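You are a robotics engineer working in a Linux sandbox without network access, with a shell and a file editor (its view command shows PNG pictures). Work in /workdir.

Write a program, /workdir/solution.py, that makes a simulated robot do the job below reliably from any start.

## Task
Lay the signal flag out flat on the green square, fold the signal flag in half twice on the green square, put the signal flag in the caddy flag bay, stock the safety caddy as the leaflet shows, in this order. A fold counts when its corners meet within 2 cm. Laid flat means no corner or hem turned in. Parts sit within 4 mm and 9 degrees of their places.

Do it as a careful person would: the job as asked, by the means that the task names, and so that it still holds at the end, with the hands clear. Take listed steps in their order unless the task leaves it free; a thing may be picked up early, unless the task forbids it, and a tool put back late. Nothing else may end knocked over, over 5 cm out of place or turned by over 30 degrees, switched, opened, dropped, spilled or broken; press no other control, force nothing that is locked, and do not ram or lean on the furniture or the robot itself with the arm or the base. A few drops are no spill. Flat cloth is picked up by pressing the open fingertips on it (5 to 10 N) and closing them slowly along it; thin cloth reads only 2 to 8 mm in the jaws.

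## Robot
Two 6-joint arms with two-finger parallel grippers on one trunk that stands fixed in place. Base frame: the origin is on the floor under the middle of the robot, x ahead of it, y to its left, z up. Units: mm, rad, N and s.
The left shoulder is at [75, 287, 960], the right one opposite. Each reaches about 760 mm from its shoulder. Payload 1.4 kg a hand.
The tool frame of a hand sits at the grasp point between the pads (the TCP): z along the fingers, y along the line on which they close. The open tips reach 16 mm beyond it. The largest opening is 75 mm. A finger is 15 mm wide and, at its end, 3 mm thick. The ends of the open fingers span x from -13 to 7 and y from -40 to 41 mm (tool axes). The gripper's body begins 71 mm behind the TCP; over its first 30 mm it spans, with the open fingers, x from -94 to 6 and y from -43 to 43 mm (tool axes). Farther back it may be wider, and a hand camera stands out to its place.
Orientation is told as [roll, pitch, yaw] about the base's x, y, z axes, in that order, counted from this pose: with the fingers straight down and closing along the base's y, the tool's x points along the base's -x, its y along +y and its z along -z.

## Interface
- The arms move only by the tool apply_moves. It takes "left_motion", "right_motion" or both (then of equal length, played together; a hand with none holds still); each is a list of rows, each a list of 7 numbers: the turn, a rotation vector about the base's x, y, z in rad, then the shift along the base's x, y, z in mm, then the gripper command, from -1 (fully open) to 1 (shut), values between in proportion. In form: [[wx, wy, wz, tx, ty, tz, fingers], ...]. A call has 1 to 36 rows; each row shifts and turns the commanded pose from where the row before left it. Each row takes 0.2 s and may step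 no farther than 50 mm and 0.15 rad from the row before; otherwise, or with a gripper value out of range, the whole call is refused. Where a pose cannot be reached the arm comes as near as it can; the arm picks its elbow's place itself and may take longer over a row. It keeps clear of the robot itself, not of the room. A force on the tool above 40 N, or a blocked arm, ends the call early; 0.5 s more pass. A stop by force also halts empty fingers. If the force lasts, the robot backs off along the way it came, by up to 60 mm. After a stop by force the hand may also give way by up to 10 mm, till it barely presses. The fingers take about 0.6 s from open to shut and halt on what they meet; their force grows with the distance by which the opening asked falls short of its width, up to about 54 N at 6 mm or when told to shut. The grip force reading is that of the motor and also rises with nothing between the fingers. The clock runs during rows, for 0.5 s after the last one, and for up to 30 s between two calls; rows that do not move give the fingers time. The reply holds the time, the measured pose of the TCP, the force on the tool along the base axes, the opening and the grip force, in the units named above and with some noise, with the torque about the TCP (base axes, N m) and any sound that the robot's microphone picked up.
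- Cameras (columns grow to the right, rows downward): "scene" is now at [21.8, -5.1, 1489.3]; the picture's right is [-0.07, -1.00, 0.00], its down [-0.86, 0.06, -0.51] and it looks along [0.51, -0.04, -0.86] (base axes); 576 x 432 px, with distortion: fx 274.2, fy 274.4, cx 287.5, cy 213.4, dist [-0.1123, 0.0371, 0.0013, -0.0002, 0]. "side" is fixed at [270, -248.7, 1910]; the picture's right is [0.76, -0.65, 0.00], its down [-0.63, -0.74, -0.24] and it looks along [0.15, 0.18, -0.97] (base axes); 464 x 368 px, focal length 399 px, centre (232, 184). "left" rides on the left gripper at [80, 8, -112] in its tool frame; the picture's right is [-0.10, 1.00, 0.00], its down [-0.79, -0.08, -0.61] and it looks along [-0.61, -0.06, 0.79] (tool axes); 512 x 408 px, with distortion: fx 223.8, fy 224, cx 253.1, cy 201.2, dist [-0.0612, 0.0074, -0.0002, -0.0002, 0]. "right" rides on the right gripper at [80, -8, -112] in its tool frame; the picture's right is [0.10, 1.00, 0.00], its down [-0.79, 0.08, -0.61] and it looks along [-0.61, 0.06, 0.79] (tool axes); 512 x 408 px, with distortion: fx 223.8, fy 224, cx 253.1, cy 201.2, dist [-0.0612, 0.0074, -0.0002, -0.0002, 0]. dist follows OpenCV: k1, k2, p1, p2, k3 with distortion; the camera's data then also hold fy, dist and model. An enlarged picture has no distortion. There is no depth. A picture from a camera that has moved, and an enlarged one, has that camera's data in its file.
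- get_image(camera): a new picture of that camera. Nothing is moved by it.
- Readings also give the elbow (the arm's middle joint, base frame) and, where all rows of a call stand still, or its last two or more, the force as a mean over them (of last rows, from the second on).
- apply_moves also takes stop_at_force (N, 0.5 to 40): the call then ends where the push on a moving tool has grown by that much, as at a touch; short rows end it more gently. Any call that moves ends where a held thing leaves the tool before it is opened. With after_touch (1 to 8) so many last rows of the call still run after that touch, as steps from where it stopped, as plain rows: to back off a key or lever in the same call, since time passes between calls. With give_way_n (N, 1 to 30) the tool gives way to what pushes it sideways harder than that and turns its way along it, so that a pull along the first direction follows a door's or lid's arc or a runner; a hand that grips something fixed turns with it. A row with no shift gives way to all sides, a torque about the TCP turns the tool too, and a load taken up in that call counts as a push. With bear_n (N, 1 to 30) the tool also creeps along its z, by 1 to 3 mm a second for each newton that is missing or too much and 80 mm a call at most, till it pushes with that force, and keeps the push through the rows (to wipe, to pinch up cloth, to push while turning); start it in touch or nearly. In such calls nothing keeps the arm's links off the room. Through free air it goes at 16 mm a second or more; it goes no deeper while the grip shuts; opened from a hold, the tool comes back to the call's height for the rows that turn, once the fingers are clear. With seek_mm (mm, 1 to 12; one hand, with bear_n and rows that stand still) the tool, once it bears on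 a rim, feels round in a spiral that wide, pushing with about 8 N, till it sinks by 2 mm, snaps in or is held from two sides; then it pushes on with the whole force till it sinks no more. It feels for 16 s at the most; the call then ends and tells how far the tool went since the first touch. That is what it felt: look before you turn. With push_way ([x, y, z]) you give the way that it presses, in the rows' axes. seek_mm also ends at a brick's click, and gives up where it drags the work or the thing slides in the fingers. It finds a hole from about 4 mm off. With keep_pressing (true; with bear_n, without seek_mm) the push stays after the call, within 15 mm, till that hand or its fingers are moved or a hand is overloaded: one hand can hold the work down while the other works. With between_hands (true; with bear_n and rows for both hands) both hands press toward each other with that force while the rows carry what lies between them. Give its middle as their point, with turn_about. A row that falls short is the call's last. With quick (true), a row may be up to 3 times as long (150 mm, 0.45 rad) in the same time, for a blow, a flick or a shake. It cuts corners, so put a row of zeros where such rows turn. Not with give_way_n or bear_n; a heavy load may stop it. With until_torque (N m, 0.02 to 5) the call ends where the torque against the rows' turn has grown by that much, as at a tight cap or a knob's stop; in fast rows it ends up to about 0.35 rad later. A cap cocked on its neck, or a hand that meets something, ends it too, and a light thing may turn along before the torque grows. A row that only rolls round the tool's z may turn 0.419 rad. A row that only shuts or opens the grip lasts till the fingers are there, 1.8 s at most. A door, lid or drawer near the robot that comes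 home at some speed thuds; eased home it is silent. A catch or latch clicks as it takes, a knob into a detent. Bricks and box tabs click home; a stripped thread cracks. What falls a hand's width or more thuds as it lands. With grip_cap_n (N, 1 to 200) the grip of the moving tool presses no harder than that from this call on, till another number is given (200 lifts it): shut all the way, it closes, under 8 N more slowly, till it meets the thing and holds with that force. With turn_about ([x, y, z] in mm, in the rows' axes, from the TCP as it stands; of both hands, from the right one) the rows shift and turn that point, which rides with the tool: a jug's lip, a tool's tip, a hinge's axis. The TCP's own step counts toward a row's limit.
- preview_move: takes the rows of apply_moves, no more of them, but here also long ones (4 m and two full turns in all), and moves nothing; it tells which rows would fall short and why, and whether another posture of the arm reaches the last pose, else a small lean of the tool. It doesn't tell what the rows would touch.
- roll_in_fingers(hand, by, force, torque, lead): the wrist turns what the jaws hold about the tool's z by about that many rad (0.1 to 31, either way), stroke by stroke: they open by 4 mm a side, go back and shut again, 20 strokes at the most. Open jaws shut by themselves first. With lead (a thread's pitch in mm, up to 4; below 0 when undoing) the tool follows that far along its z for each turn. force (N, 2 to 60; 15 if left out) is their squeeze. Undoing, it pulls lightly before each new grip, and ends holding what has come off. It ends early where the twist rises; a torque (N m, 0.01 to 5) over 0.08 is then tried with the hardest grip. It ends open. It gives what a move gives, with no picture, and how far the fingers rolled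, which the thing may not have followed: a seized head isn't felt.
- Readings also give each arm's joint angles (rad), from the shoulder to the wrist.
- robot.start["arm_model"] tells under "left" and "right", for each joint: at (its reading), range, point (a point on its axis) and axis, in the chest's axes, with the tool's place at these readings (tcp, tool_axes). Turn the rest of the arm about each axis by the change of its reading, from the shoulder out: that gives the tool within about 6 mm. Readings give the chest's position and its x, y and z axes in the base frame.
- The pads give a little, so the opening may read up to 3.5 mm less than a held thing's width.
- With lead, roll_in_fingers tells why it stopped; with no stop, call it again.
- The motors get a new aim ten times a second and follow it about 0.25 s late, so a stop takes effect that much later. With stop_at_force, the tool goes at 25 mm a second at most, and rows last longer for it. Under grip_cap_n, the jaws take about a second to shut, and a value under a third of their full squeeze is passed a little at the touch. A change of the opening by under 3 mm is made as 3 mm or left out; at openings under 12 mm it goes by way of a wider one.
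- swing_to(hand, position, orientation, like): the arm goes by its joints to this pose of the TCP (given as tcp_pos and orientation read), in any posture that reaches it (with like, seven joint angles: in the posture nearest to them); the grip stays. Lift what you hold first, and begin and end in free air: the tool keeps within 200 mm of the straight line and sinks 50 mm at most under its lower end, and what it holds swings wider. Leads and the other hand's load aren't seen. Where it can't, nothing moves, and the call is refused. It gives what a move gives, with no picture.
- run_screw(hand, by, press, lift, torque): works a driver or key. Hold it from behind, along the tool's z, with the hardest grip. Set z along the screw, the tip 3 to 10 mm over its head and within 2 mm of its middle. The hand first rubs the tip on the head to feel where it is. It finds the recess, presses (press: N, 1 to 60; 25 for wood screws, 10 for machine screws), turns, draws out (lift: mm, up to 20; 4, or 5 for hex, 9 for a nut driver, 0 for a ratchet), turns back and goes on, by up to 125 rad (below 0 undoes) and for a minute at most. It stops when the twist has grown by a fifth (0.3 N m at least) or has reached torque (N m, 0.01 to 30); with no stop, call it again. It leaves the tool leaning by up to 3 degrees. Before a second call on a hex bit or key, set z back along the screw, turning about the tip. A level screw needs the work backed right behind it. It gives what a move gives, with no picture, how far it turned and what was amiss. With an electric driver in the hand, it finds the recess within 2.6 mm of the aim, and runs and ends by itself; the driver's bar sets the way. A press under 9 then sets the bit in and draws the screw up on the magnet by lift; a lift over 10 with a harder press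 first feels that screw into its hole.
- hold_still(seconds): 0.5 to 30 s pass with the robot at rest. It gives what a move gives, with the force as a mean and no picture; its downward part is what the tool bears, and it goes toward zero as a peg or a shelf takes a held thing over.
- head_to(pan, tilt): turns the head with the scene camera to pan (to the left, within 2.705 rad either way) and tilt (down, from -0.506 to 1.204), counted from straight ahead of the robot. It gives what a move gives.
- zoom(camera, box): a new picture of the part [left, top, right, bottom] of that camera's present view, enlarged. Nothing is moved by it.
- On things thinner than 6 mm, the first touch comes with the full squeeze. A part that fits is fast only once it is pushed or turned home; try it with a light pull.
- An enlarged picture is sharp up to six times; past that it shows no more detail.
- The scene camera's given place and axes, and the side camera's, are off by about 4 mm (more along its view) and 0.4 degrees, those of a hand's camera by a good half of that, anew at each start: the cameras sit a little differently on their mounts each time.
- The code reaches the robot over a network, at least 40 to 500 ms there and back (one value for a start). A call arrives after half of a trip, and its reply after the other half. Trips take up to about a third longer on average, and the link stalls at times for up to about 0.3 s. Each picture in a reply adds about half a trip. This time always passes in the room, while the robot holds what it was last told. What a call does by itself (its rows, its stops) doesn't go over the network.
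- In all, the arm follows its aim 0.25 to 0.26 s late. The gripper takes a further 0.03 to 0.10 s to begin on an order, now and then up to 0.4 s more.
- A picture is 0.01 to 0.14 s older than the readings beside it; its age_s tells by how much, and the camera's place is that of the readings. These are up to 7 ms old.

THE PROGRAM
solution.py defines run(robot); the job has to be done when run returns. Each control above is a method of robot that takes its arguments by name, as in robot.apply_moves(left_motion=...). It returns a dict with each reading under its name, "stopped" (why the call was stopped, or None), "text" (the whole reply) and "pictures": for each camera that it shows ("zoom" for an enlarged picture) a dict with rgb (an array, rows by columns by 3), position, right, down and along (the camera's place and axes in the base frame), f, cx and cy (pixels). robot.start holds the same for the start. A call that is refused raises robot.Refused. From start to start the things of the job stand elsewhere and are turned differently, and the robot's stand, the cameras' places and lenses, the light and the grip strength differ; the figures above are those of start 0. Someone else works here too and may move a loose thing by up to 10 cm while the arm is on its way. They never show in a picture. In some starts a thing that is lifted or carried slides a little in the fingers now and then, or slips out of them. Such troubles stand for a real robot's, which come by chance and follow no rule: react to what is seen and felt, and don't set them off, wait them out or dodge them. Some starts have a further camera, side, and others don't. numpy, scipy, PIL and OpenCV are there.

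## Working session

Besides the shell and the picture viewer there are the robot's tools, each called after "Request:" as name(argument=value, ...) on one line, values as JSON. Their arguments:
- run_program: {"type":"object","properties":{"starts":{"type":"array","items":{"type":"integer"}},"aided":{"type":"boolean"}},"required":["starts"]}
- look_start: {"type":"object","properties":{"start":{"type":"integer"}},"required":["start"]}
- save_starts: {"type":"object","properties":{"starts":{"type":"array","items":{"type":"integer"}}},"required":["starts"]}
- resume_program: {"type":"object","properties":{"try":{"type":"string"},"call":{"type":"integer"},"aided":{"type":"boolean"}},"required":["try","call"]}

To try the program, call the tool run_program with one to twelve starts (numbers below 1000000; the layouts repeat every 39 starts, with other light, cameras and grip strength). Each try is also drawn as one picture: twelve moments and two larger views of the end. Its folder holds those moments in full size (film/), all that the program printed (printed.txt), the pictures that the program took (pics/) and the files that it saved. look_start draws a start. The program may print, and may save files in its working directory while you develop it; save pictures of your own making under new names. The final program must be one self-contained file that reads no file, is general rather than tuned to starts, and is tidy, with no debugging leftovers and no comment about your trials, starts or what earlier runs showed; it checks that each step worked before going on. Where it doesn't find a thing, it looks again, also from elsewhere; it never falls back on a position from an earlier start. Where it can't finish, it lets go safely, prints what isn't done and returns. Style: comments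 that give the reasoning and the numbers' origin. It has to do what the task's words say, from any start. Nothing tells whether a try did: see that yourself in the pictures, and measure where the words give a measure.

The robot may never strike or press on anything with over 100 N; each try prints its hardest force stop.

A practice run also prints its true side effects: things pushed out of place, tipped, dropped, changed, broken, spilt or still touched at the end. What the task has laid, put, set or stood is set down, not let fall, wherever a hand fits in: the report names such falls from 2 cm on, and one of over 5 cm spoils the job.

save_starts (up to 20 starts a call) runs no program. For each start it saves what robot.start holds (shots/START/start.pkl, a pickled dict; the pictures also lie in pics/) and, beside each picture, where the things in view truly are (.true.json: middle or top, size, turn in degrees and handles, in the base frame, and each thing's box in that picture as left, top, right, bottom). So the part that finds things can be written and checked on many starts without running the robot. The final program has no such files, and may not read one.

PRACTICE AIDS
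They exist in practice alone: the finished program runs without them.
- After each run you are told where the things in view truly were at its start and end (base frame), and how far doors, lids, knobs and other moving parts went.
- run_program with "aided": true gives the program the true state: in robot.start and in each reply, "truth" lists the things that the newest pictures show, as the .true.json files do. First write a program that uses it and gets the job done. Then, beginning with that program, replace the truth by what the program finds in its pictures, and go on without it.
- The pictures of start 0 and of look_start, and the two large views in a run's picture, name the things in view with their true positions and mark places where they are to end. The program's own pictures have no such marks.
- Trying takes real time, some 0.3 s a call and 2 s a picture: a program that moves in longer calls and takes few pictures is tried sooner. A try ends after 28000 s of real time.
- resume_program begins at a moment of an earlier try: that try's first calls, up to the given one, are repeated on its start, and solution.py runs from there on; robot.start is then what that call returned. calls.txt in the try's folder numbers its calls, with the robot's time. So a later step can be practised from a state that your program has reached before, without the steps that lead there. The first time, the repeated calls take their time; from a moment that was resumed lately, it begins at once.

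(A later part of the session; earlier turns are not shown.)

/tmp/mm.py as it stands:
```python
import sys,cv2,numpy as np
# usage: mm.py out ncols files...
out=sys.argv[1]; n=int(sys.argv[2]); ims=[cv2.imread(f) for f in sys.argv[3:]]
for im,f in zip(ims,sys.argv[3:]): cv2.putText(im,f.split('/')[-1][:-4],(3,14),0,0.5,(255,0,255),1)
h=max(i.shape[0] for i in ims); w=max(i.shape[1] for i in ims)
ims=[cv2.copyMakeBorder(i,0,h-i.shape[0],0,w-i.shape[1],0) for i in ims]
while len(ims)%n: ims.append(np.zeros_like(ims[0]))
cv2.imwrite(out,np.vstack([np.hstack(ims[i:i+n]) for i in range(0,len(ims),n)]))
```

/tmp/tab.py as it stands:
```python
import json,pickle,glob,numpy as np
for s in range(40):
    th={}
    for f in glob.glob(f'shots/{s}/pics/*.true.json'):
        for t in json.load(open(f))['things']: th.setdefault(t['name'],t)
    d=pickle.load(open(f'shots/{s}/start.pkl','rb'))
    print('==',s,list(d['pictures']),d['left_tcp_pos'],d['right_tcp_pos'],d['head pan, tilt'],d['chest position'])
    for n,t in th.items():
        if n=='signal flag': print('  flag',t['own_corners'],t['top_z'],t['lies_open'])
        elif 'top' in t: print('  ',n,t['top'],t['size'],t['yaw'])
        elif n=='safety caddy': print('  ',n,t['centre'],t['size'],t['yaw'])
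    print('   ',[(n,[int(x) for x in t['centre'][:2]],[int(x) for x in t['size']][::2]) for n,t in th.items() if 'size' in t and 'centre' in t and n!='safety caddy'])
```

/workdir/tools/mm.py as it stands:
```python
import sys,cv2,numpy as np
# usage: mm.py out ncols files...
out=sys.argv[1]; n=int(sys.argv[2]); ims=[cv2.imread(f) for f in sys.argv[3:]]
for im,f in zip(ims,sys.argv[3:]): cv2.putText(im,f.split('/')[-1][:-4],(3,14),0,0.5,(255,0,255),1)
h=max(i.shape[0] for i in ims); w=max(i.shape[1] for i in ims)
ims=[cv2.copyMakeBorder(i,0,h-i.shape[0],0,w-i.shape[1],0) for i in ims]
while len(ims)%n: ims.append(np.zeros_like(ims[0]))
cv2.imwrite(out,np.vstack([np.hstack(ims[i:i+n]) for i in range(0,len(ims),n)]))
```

```bash
cd /workdir; cat dev/devhead.py; echo ------; cat dev/e107.py; echo ------; cat dev/e111.py; echo -----; cat dev/tab.py; cat dev/off.py
```

```text
import pickle, time, os
np.set_printoptions(precision=2,suppress=True,linewidth=190)
T0=time.time()
_log=open('log.txt','w')
class Counted:
    def __init__(s,robot,n=0): s.r=robot; s.n=n; s.start=robot.start; s.Refused=robot.Refused; s.last=None; s.truth={}; s.trace=open('trace.txt','w'); global ROBOT; ROBOT=s
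    def __getattr__(s,k):
        f=getattr(s.r,k)
        def call(**a):
            s.n+=1; r=f(**a); s.last=r
            for t in r.get('truth',[]) or []: s.truth[t['name']]=t
            if 'clock' in r:
                for h in ('left','right'):
                    if h+'_motion' in a or a.get('hand')==h: print(s.n,r['clock'],h,len(a.get(h+'_motion',[])),{x:y for x,y in a.items() if 'motion' not in x},r[h+'_tcp_pos'],r[h+'_orientation'],r[h+'_wrist_force'],r[h+'_ft_torque'],r[h+'_finger_gap'],r[h+'_grip_force'],r['stopped'],[l for l in r['text'].split('\n') if 'sound' in l or 'hear' in l or 'short' in l],file=s.trace,flush=True)
            return r
        return call
ROBOT=None
def LOG(*a): print('%4.0f #%d'%(time.time()-T0,ROBOT.n if ROBOT else 0),*[round(float(x),2) if isinstance(x,(float,np.floating)) else x for x in a],file=_log,flush=True)
def _flat(o):
    if isinstance(o,(list,tuple)): return type(o)(_flat(x) for x in o)
    if isinstance(o,dict): return {k:_flat(v) for k,v in o.items()}
    if isinstance(o,Counted): return {'__robot__':1}
    if type(o).__name__ in globals() and hasattr(o,'__dict__'): return {'__cls__':type(o).__name__,'d':_flat(vars(o))}
    return o
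def _unflat(o):
    if isinstance(o,(list,tuple)): return type(o)(_unflat(x) for x in o)
    if isinstance(o,dict):
        if '__robot__' in o: return ROBOT
        if '__cls__' in o:
            x=object.__new__(globals()[o['__cls__']]); vars(x).update(_unflat(o['d'])); return x
        return {k:_unflat(v) for k,v in o.items()}
    return o
def mark(b,tag=''):
    pickle.dump(_flat(b),open('state_%d.pkl'%ROBOT.n,'wb')); LOG('MARK',tag)
def restore(robot,run,n):
    Counted(robot,n); return _unflat(pickle.load(open('/workdir/runs/%s/state_%d.pkl'%(run,n),'rb')))
def snap(b,pts,tag):
    v=b.close_up(pts); cv2.imwrite('s%03d_%s.png'%(ROBOT.n,tag),v.rgb[:,:,::-1]); t=ROBOT.truth.get('signal flag')
    if t: LOG('snap',tag,str(t['own_corners']).replace('.0','').replace(' ',''),t['top_z'],t['lies_open'])
    return v
def snap_sq(b,tag): return snap(b,np.vstack([at_height(placed(b.square,box_corners(SQUARE,40)),h) for h in (0,120)]),tag)
def snap_at(b,p,tag,r=70): return snap(b,np.array(p)+r*np.array([[1,1,0],[-1,-1,0],[1,-1,0],[-1,1,0]]),tag)
def snap_hand(b,arm,tag):
    v=b.enlarge(arm.side,arm.lens.at(*arm.camera_pose(*arm.pose)),arm.pose[0]+np.array([[-45,-75,-10],[-45,75,-10],[30,0,20]])@(arm.pose[1]@FINGERS_DOWN).T); cv2.imwrite('s%03d_%s.png'%(ROBOT.n,tag),v.rgb[:,:,::-1])
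def snap_side(b,p,tag,r=120):
    v=b.enlarge('side',View(ROBOT.r.get_image(camera='side')['pictures']['side']),np.array(p)+r*np.array([[1,1,0],[-1,-1,0],[1,-1,0],[-1,1,0]])); ROBOT.n+=1; cv2.imwrite('s%03d_%s.png'%(ROBOT.n,tag),v.rgb[:,:,::-1])
def world(b,p):
    "true base-frame point -> the program's frame"
    t=ROBOT.truth['green square']['top']
    return placed(b.square,np.array(p,float)[...,:2]-t[:2])
def start_up(robot):
    b=Bench(Counted(robot)); L,R=b.left,b.right
    b.park(L); b.park(R); b.survey()
    G=lambda x,y:placed(b.square,(x,y))
    b.calibrate(L,[(G(-60,-100),230,0),(G(30,-220),200,0),(G(-150,-200),150,.6),(G(-150,130),160,-.7),(G(60,-150),130,-.3),(G(-40,-330),150,0),(G(-100,0),220,0)])
    b.park(L); C=lambda x,y:placed(b.caddy,(x,y))
    b.calibrate(R,[(C(-60,-60),260,0),(C(40,-100),220,.6),(C(-100,0),160,-.6),(C(60,30),170,0),(C(-60,200),170,0),(C(-140,120),150,.5),(C(20,0),130,0)])
    b.park(R)
    return b
import json,glob
def start_number(robot):
    t={x['name']:x for x in robot.start.get('truth',[])}
    if 'signal flag' not in t: return 0
    c=np.array(t['signal flag']['own_corners'])
    def d(s):
        j=json.load(open('/workdir/shots/%d/pics/000_scene.true.json'%s)); j=j if isinstance(j,list) else j['things']
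        return length(np.array([x for x in j if x['name']=='signal flag'][0]['own_corners'])-c)
    return min(range(39),key=d)
V={}
def _keep(view,tag):
    cv2.imwrite('s%03d_%s.png'%(ROBOT.n,tag),view.rgb[:,:,::-1]); d={k:x for k,x in vars(view).items() if k not in ('rgb','classes','smooth')}
    pickle.dump((d,dict(ROBOT.truth)),open('s%03d_%s.pkl'%(ROBOT.n,tag),'wb'))
def _tc(b):
    t=ROBOT.truth.get('signal flag')
    if not t or 'green square' not in ROBOT.truth: return None,None
    c=np.array(t['own_corners'],float); c[:,:2]=world(b,c); return c,t
def _gaps(c): return {n:int(round(length(c[i]-c[j]))) for n,i,j in (('AD',0,3),('BC',1,2),('AB',0,1),('DC',3,2),('AC',0,2),('BD',1,3))}
def _show(c,t): return ' '.join('%d,%d,%d'%(*p[:2],p[2]-740) for p in np.round(c))+' top %d open %.2f'%(t['top_z']-740,t['lies_open'])
def DEV_spread(b,view,f):
    _keep(view,'spread'); c,t=_tc(b); e=''
    if t:
        u=unit(c[3,:2]-c[0,:2]); e=(f.pose-np.r_[(c[0,:2]+c[3,:2])/2+HOIST*np.array([u[1],-u[0]]),heading(u)])*[1,1,57.3]; e='err %s | %s'%(np.round(e,1),_show(c,t))
    LOG('SPREAD',np.round(f.pose*[1,1,57.3]),'reach',[int(f.reach(x)) for x in (-130,-50,20,90,130)],'flat' if f.flat else '',e)
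def DEV_folded(b,view,f):
    _keep(view,'folded'); c,t=_tc(b)
    LOG('FOLDED',*((np.round(f.pose*[1,1,57.3]),np.round(f.size)) if f.seen else ()),*((_show(c,t),_gaps(c)) if t else ()))
def DEV_truth(b,tag):
    if not ROBOT.truth: return
    v=b.close_up(at_height(placed(b.square,[[-260,-230],[-260,420],[260,420],[260,-230]]),0)); _keep(v,tag.split()[0]); c,t=_tc(b)
    u=unit(c[3,:2]-c[0,:2]); w=np.array([u[1],-u[0]]); LOG('  ',tag,_show(c,t),'Bw %d Cw %d'%((c[1,:2]-c[0,:2])@w,(c[2,:2]-c[0,:2])@w))
def DEV_mark(o,tag): mark(o.bench,tag)
def DEV_strokes(f,k): return V['strokes'](f,k)
def DEV_drop_opening(): return V['drop']
def DEV_bias(): return V['bias']
def DEV_bite(): return V['bite']
def start_up(robot):
    b=Bench(Counted(robot)); L,R=b.left,b.right
    b.park(L); b.park(R); b.survey()
    G=lambda x,y:placed(b.square,(x,y))
    b.calibrate(L,[(G(30,-220),200,0),(G(-40,-330),150,0),(G(60,-150),130,-.3),(G(-60,-100),230,0),(G(-110,-200),150,.6),(G(-110,130),160,-.7),(G(-100,0),220,0),(G(-60,300),170,-1.2),(G(0,250),150,.9)])
    b.park(L); C=lambda x,y:placed(b.caddy,(x,y))
    b.calibrate(R,[(C(-60,-60),260,0),(C(40,-100),220,.6),(C(-100,0),170,-.6),(C(60,30),170,0),(C(-60,200),170,0),(C(-120,120),150,.5),(C(20,0),130,0)])
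    b.park(R)
    return b
def cloth_all(b,stage=0):
    w=FlagWork(b)
    try:
        if stage<1: flag=w.lay_flat(); mark(b,'flat')
        if stage<2: w.fold_lengthwise(flag if stage<1 else w.look()); strip=w.look_folded(); mark(b,'one')
        if stage<3: w.fold_across(strip if stage<2 else w.look_folded()); packet=w.look_folded(); mark(b,'two')
        if V.get('depth'): w.square_up(packet); packet=w.look_folded(); mark(b,'squared')
        w.stow(packet if stage<3 else w.look_folded()); b.park(b.right); b.overview(); v=b.close_up(at_height(placed(b.caddy,box_corners(CADDY,20)),20)); _keep(v,'bay'); c,t=_tc(b); LOG('BAY',_show(c,t),_gaps(c)); mark(b,'stowed')
    except Failed as e: LOG('FAILED',e)
def auto_restore(robot,run,tag):
    "which of a batch's tries is this a resumption of?"
    r=robot.hold_still(seconds=.5); best=None
    for d in glob.glob('/workdir/runs/%s_start*'%run):
        for l in open(d+'/log.txt'):
            if 'MARK '+tag in l:
                n=int(l.split()[1][1:]); Counted(robot,n+1); b=_unflat(pickle.load(open(d+'/state_%d.pkl'%n,'rb')))
                e=length(b.left.read[0]-r['left_tcp_pos'])+length(b.right.read[0]-r['right_tcp_pos'])
                if best is None or e<best[0]: best=e,d,n
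    e,d,n=best; b=restore(robot,os.path.basename(d),n); ROBOT.n+=1; s=int(d.split('start')[-1]); LOG('restored',d,n,e,time.strftime('%H:%M:%S'))
    return b,s
------
def run(robot):
    n=start_number(robot); b=start_up(robot); LOG('start',n); mark(b,'ready')
    V.update(wide=(0,20)[n//6],stretch=(0,4,11)[n%3],gather=(56,44)[n%2],press=n//2%2,bias=5,bite=32,depth=(16,24)[n//4%2],side=(n+n//2)%2)
    LOG('VARIANT',V)
    cloth_all(b)
------
def run(robot):
    n=start_number(robot); b=start_up(robot); LOG('start',n); mark(b,'ready')
    V.update(half=(0,0,120,120)[n%4],open=(0,75,0,0)[n%4],slack=(0,0,0,8)[n%4],gain=(0,0,0,.8)[n%4],skew=(-14,-20,-17)[n//4],deep=30,speed=3.5,first=38,inside=110)
    LOG('VARIANT',V); w=FlagWork(b)
    try:
        w.drop_flap(w.look()); f=w.look(); mark(b,'dropped')
    except Failed as e: LOG('FAILED',e)
-----
import sys,re,glob,numpy as np
run=sys.argv[1]; tags=sys.argv[2].split(',')
for s in sorted(int(d.split('start')[1]) for d in glob.glob('runs/%s_start*'%run)):
    row=[]; last=None
    for l in open('runs/%s_start%d/log.txt'%(run,s)):
        m=re.findall(r'(-?\d+),(-?\d+),(-?\d+)',l)
        if len(m)==4: last=np.array(m,int)
        w=l.split()
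        t=w[3] if w[2]=='MARK' and len(w)>3 else w[2] if len(m)==4 else None
        if t in tags and last is not None:
            A,B,C,D=last; f=lambda v:'%d,%d'%tuple(v[:2]) if t!='hang' else '%d,z%d'%(v[0],v[2])
            if t in('flat','dropped','placed','smooth'): row.append('%s AD%d AB%d DC%d BC%d'%(t,*[np.linalg.norm(v) for v in(A-D,A-B,D-C,B-C)]))
            else: row.append('%s %s/%s'%(t,f(A-D),f(B-C))+(' AB %s DC %s'%(f(A-B),f(D-C)) if np.linalg.norm(A-B)<100 else '')+(' [%d]'%max(np.linalg.norm(last[:,None]-last,axis=2).ravel()) if np.linalg.norm(A-B)<100 and t!='hang' else ''))
        if 'FAILED' in l or 'STOPPED' in l: row.append(' '.join(w[2:]))
    print(s,' | '.join(row))
"offline helpers"
import glob,json,pickle,sys,os
exec(''.join(open(f).read() for f in sorted(glob.glob('/workdir/src/[0-8]*.py'))))
np.set_printoptions(precision=1,suppress=True,linewidth=190)
def LOG(*a): print(*a)
def load(png):
    j=json.load(open(png[:-4]+'.json')); j['rgb']=cv2.imread(png)[:,:,::-1]; return View(j)
def truth(png): return {t['name']:t for t in (lambda j:j if isinstance(j,list) else j.get('things',j))(json.load(open(png[:-4]+'.true.json')))}
PAL=np.array([[0,0,0],[150,110,60],[255,128,0],[0,160,0],[60,60,60],[255,0,0],[255,255,0],[255,255,255],[0,0,255]],np.uint8)
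```

```bash
cd /workdir; grep sight runs/122_start10/log.txt; echo; for s in 0 1 2 3 5; do grep "sight right" runs/122_start$s/log.txt; echo; done; ls runs/122_start10/pics | head -40; cat dev/tips.py; nproc
```

```text
  17 #10 sight left [458.14 -67.93 948.68] 328 351 [ 2.27 -0.29 -0.48] [ 2.53  0.67 -1.4 ] [0.5  0.34 0.35]
  20 #13 sight left [ 392.61 -170.88  890.55] 254 287 [ 0.02 -0.49  0.24] [-0.6  -1.93 -4.74] [0.25 0.27 0.2 ]
  22 #16 sight left [493.86   9.66 869.47] 105 107 [ 0.16  0.6  -0.32] [ 9.26  1.6  -8.17] [5.68 2.06 4.22]
  25 #19 sight left [375.93  60.17 967.03] 123 125 [-0.08 -0.18  0.52] [-0.13  2.21 -2.47] [1.4  0.55 0.82]
  27 #22 sight left [326.32 -38.8  889.5 ] 100 108 [-0.24 -0.44  0.  ] [ 0.88 -3.83  1.35] [1.01 0.46 1.21]
  30 #25 sight left [324.61 292.4  897.23] 67 67 [-0.27  0.16  0.08] [ 1.1  -5.5  -0.82] [2.06 2.49 5.94]
  34 #28 sight left [334.58 159.55 959.87] 131 134 [-0.18 -0.01 -0.18] [ 0.66  0.93 -1.35] [1.97 0.71 0.34]
  36 #31 sight left [374.56 460.11 910.52] 102 108 [-0.06 -1.62  0.07] [-3.29 -2.83  0.27] [1.69 0.85 3.97]
  41 #34 sight left [434.25 410.22 888.25] 23 23 [-0.2   0.02 -0.14] [-0.   -3.48 -0.6 ] [6.   2.33 5.92]
  49 #38 sight right [ 389.33 -246.65  998.53] 114 117 [ 1.15 -1.42  0.07] [ -1.9  -10.49   4.07] [1.44 2.13 1.44]
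  51 #41 sight right [ 483.54 -280.65  960.64] 173 179 [ 3.68  1.59 -7.78] [  0.03 -16.86   3.34] [0.91 0.71 0.52]
  55 #44 sight right [ 350.31 -194.1   911.05] 78 89 [ 1.34  0.8  -0.87] [-1.97  8.38 -3.64] [0.79 0.9  0.29]
  58 #47 sight right [ 512.1  -167.46  911.04] 57 75 [9.88 0.54 5.1 ] [ -5.04 -32.22  16.69] [1.38 1.16 0.57]
  62 #50 sight right [391.08  11.88 909.26] 70 74 [-1.38  0.25  0.64] [-6.72  9.57 -3.48] [1.23 0.82 1.21]
  64 #53 sight right [329.86 -68.14 889.03] 163 173 [-1.32  0.53  0.63] [-3.22  3.74 -9.34] [0.28 0.5  0.51]
  68 #56 sight right [ 472.42 -187.72  871.53] 42 48 [-0.46  0.52  0.68] [ 11.91   2.64 -11.23] [1.27 1.86 0.42]

  46 #38 sight right [ 433.31 -200.97  995.98] 167 171 [-1.05 -1.72  0.33] [-0.72  9.66  2.94] [0.51 0.26 0.37]
  49 #41 sight right [ 534.08 -233.01  963.22] 185 202 [ 2.76  1.83 -4.61] [ 1.71 -1.36  0.89] [0.97 0.24 0.45]
  53 #44 sight right [ 400.84 -138.75  912.06] 105 114 [ 1.98  1.83 -1.75] [-4.53  1.54 -3.3 ] [0.67 0.51 0.26]
  56 #47 sight right [ 555.71 -103.19  909.69] 323 381 [-0.07  0.4   0.18] [-1.36  2.25 -0.96] [0.25 0.11 0.13]
  59 #50 sight right [436.33  65.94 912.05] 224 245 [-0.31 -0.35  0.11] [-0.34 -1.35  0.23] [0.4 0.2 0.2]
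  62 #53 sight right [377.16 -13.4  888.8 ] 209 219 [-0.33 -0.02 -0.18] [ 3.93 -0.84 -0.33] [0.27 0.4  0.42]
  65 #56 sight right [ 517.59 -135.06  870.53] 148 163 [-0.11  0.73 -0.09] [ 0.8  -1.13  1.58] [0.36 0.14 0.2 ]

  44 #38 sight right [ 392.62 -151.37 1005.45] 230 240 [ 0.4  -0.09 -1.44] [-4.95  1.45 -3.25] [0.51 0.2  0.36]
  47 #41 sight right [ 492.93 -184.82  962.9 ] 234 268 [-0.31  2.38 -2.39] [-1.19 -2.72  0.47] [0.73 0.29 0.29]
  50 #44 sight right [350.55 -91.67 908.42] 96 104 [ 0.67  0.77 -1.52] [-2.18 -3.01 -2.63] [0.81 0.51 0.29]
  53 #47 sight right [509.14 -57.56 910.06] 276 281 [-0.39  0.38  0.13] [-2.24 -0.19 -3.85] [0.28 0.1  0.15]
  55 #50 sight right [387.69 109.03 906.64] 187 187 [-0.47 -0.26  0.12] [-0.15 -0.22 -1.93] [0.37 0.18 0.2 ]
  58 #53 sight right [331.31  32.82 887.2 ] 173 176 [ 0.35 -0.33 -0.14] [ 2.01 -0.15 -0.52] [0.29 0.44 0.46]
  61 #56 sight right [469.15 -91.39 872.16] 137 140 [-0.15  0.76 -0.07] [ 1.5  -1.32  0.64] [0.39 0.15 0.25]

  42 #38 sight right [ 345.39 -344.84 1003.01] 126 130 [2.49 0.37 0.11] [-3.73  1.29  0.95] [1.48 1.38 0.71]
  45 #41 sight right [ 435.98 -376.25  958.12] 175 187 [-0.04 -1.52 -6.19] [ 4.95 -4.82  5.89] [0.79 0.2  0.45]
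  48 #44 sight right [ 303.58 -287.99  912.62] 94 104 [ 0.7   1.01 -0.53] [-6.32  7.01 -0.56] [0.97 1.33 0.35]
  51 #47 sight right [ 464.42 -253.99  910.85] 214 228 [-0.59  0.1  -0.24] [ 2.16 -1.3  -1.67] [0.46 0.51 0.25]
  54 #50 sight right [342.   -87.05 908.86] 319 350 [-0.53 -0.6   0.19] [-4.31 -1.97 -0.03] [0.38 0.21 0.18]
  57 #53 sight right [ 282.1  -166.71  889.6 ] 218 245 [-0.14  0.01  0.11] [ 2.31 -1.16  0.78] [0.24 0.38 0.4 ]
  60 #56 sight right [ 424.76 -284.62  870.11] 66 66 [0.31 0.45 0.19] [ 2.74 -1.23 -0.6 ] [0.64 1.32 0.27]

  45 #38 sight right [ 351.98 -256.24 1000.76] 132 140 [1.82 0.95 0.27] [-1.92  1.97 -3.89] [1.18 1.92 1.04]
  49 #41 sight right [ 443.17 -286.34  958.31] 138 146 [ 0.5  -0.15 -4.03] [ 1.36 -0.84  4.48] [1.04 0.64 0.5 ]
  52 #44 sight right [ 308.56 -196.03  913.11] 68 69 [ 2.62  2.74 -0.78] [-5.86  3.15 -3.82] [0.77 0.67 0.28]
  55 #47 sight right [ 464.87 -159.49  911.1 ] 240 248 [-0.52  0.19  0.17] [-1.71  2.41 -2.59] [0.43 0.5  0.24]
  59 #50 sight right [340.6    6.57 906.78] 254 281 [-0.7  -0.31 -0.02] [ 1.08  2.21 -1.62] [0.4  0.24 0.21]
  61 #53 sight right [281.73 -73.26 887.39] 200 203 [-0.21 -0.1  -0.17] [ 3.09 -0.67  0.72] [0.27 0.43 0.46]
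  65 #56 sight right [ 422.34 -188.44  869.72] 80 84 [0.89 0.05 0.07] [ 0.28 -2.75  1.67] [0.55 0.83 0.28]

  44 #38 sight right [ 436.38 -260.69  997.15] 157 166 [ 2.05 -1.83  3.02] [ 2.66 -2.82  4.47] [0.68 0.28 0.36]
  47 #41 sight right [ 535.89 -291.74  961.39] 198 201 [-0.13  0.86 -1.31] [ 1.85 -2.01  3.02] [0.93 0.18 0.44]
  50 #44 sight right [ 400.91 -199.63  912.56] 57 58 [ 3.17  2.03 -2.89] [-3.85  0.9  -3.66] [0.8  1.01 0.31]
  53 #47 sight right [ 558.81 -163.12  912.16] 306 348 [-0.21 -0.09 -0.24] [-2.32 -2.23 -2.44] [0.28 0.13 0.14]
  57 #50 sight right [439.1    8.   909.27] 252 274 [-0.31 -0.29  0.1 ] [-3.84 -0.28 -2.28] [0.37 0.23 0.21]
  60 #53 sight right [379.67 -73.79 889.06] 222 230 [ 0.09 -0.32  0.24] [ 0.73 -0.84  0.48] [0.25 0.41 0.43]
  63 #56 sight right [ 520.03 -195.06  872.51] 103 112 [ 0.04  0.87 -0.13] [ 1.36 -0.83  0.69] [0.52 0.23 0.26]

000_left.json
000_left.png
000_right.json
000_right.png
000_scene.json
000_scene.png
000_side.json
000_side.png
007_scene.json
007_scene.png
008_zoom.json
008_zoom.png
009_zoom.json
009_zoom.png
013_left.json
013_left.png
017_left.json
017_left.png
020_left.json
020_left.png
024_left.json
024_left.png
027_left.json
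027_left.png
031_left.json
031_left.png
035_left.json
035_left.png
039_left.json
039_left.png
043_left.json
043_left.png
048_right.json
048_right.png
052_right.json
052_right.png
055_right.json
055_right.png
059_right.json
059_right.png
import sys,re,ast
exec(open('/workdir/dev/off.py').read())
def unflat(o):
    if isinstance(o,(list,tuple)): return type(o)(unflat(x) for x in o)
    if isinstance(o,dict):
        if '__robot__' in o: return None
        if '__cls__' in o:
            x=object.__new__(globals()[o['__cls__']]); vars(x).update(unflat(o['d'])); return x
        return {k:unflat(v) for k,v in o.items()}
    return o
def tips(d):
    b=unflat(pickle.load(open(sorted(glob.glob(d+'/state_*.pkl'))[0],'rb'))); out={'left':{},'right':{}}
    for l in open(d+'/trace.txt'):
        w=l.split(); g=re.findall(r'\[[-\d., ]+\]',l.split('}')[-1]); p,o,f=[np.array(ast.literal_eval(x)) for x in g[:3]]
        arm=getattr(b,w[2]); P,R=arm.calibration.true(p,Rotation.from_euler('xyz',o).as_matrix()@FINGERS_DOWN)
        out[w[2]][int(w[0])]=(P+R@TIP_IN_TOOL,R,f,'bear_n' in l)
    return b,out
if __name__=='__main__':
  for run in sys.argv[1:]:
    for s in sorted(int(d.split('start')[1]) for d in glob.glob('runs/%s_start*'%run)):
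        d='runs/%s_start%d'%(run,s); b,T=tips(d); row=[]; last=None
        def rel(c,n):
            A,B,C,D=c[:,:2]; u=unit(D-A); w=np.array([u[1],-u[0]])
            l,r=[T[h][max(k for k in T[h] if k<=n)][0][:2] for h in('left','right')]
            return 'L %d,%d R %d,%d sp %d AD %d'%((l-A)@u,(l-A)@w,-(r-D)@u,(r-D)@w,length(l-r),length(A-D))
        for l in open(d+'/log.txt'):
            m=re.findall(r'(-?\d+),(-?\d+),(-?\d+)',l); w=l.split(); n=int(w[1][1:])
            if len(m)==4: last=np.array(m,float)
            if w[2]=='down' and l.count('[')==4: row.append('dn '+rel(last,n))
            if w[2] in('hung','back'): row.append(w[2]+' '+rel(last,n))
            if w[2]=='back': break
        print(run,s,' | '.join(row))
2
```

```bash
cd /workdir; ls runs/122_start10/pics/*right.png; tools/mont.sh 3 $(ls runs/122_start10/pics/*right.png | sed -n 2,8p); cat tools/mont.sh
```

```text
runs/122_start10/pics/000_right.png
runs/122_start10/pics/048_right.png
runs/122_start10/pics/052_right.png
runs/122_start10/pics/055_right.png
runs/122_start10/pics/059_right.png
runs/122_start10/pics/063_right.png
runs/122_start10/pics/066_right.png
runs/122_start10/pics/070_right.png
#!/bin/bash
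# montage: ncols files...
cd /workdir; n=$1; shift; python3 tools/mm.py v/m.png $n "$@"; python3 -c "
import cv2
im=cv2.imread('v/m.png'); k=min(1,1700/im.shape[1]); cv2.imwrite('v/m.png',cv2.resize(im,None,fx=k,fy=k,interpolation=cv2.INTER_AREA))"
```

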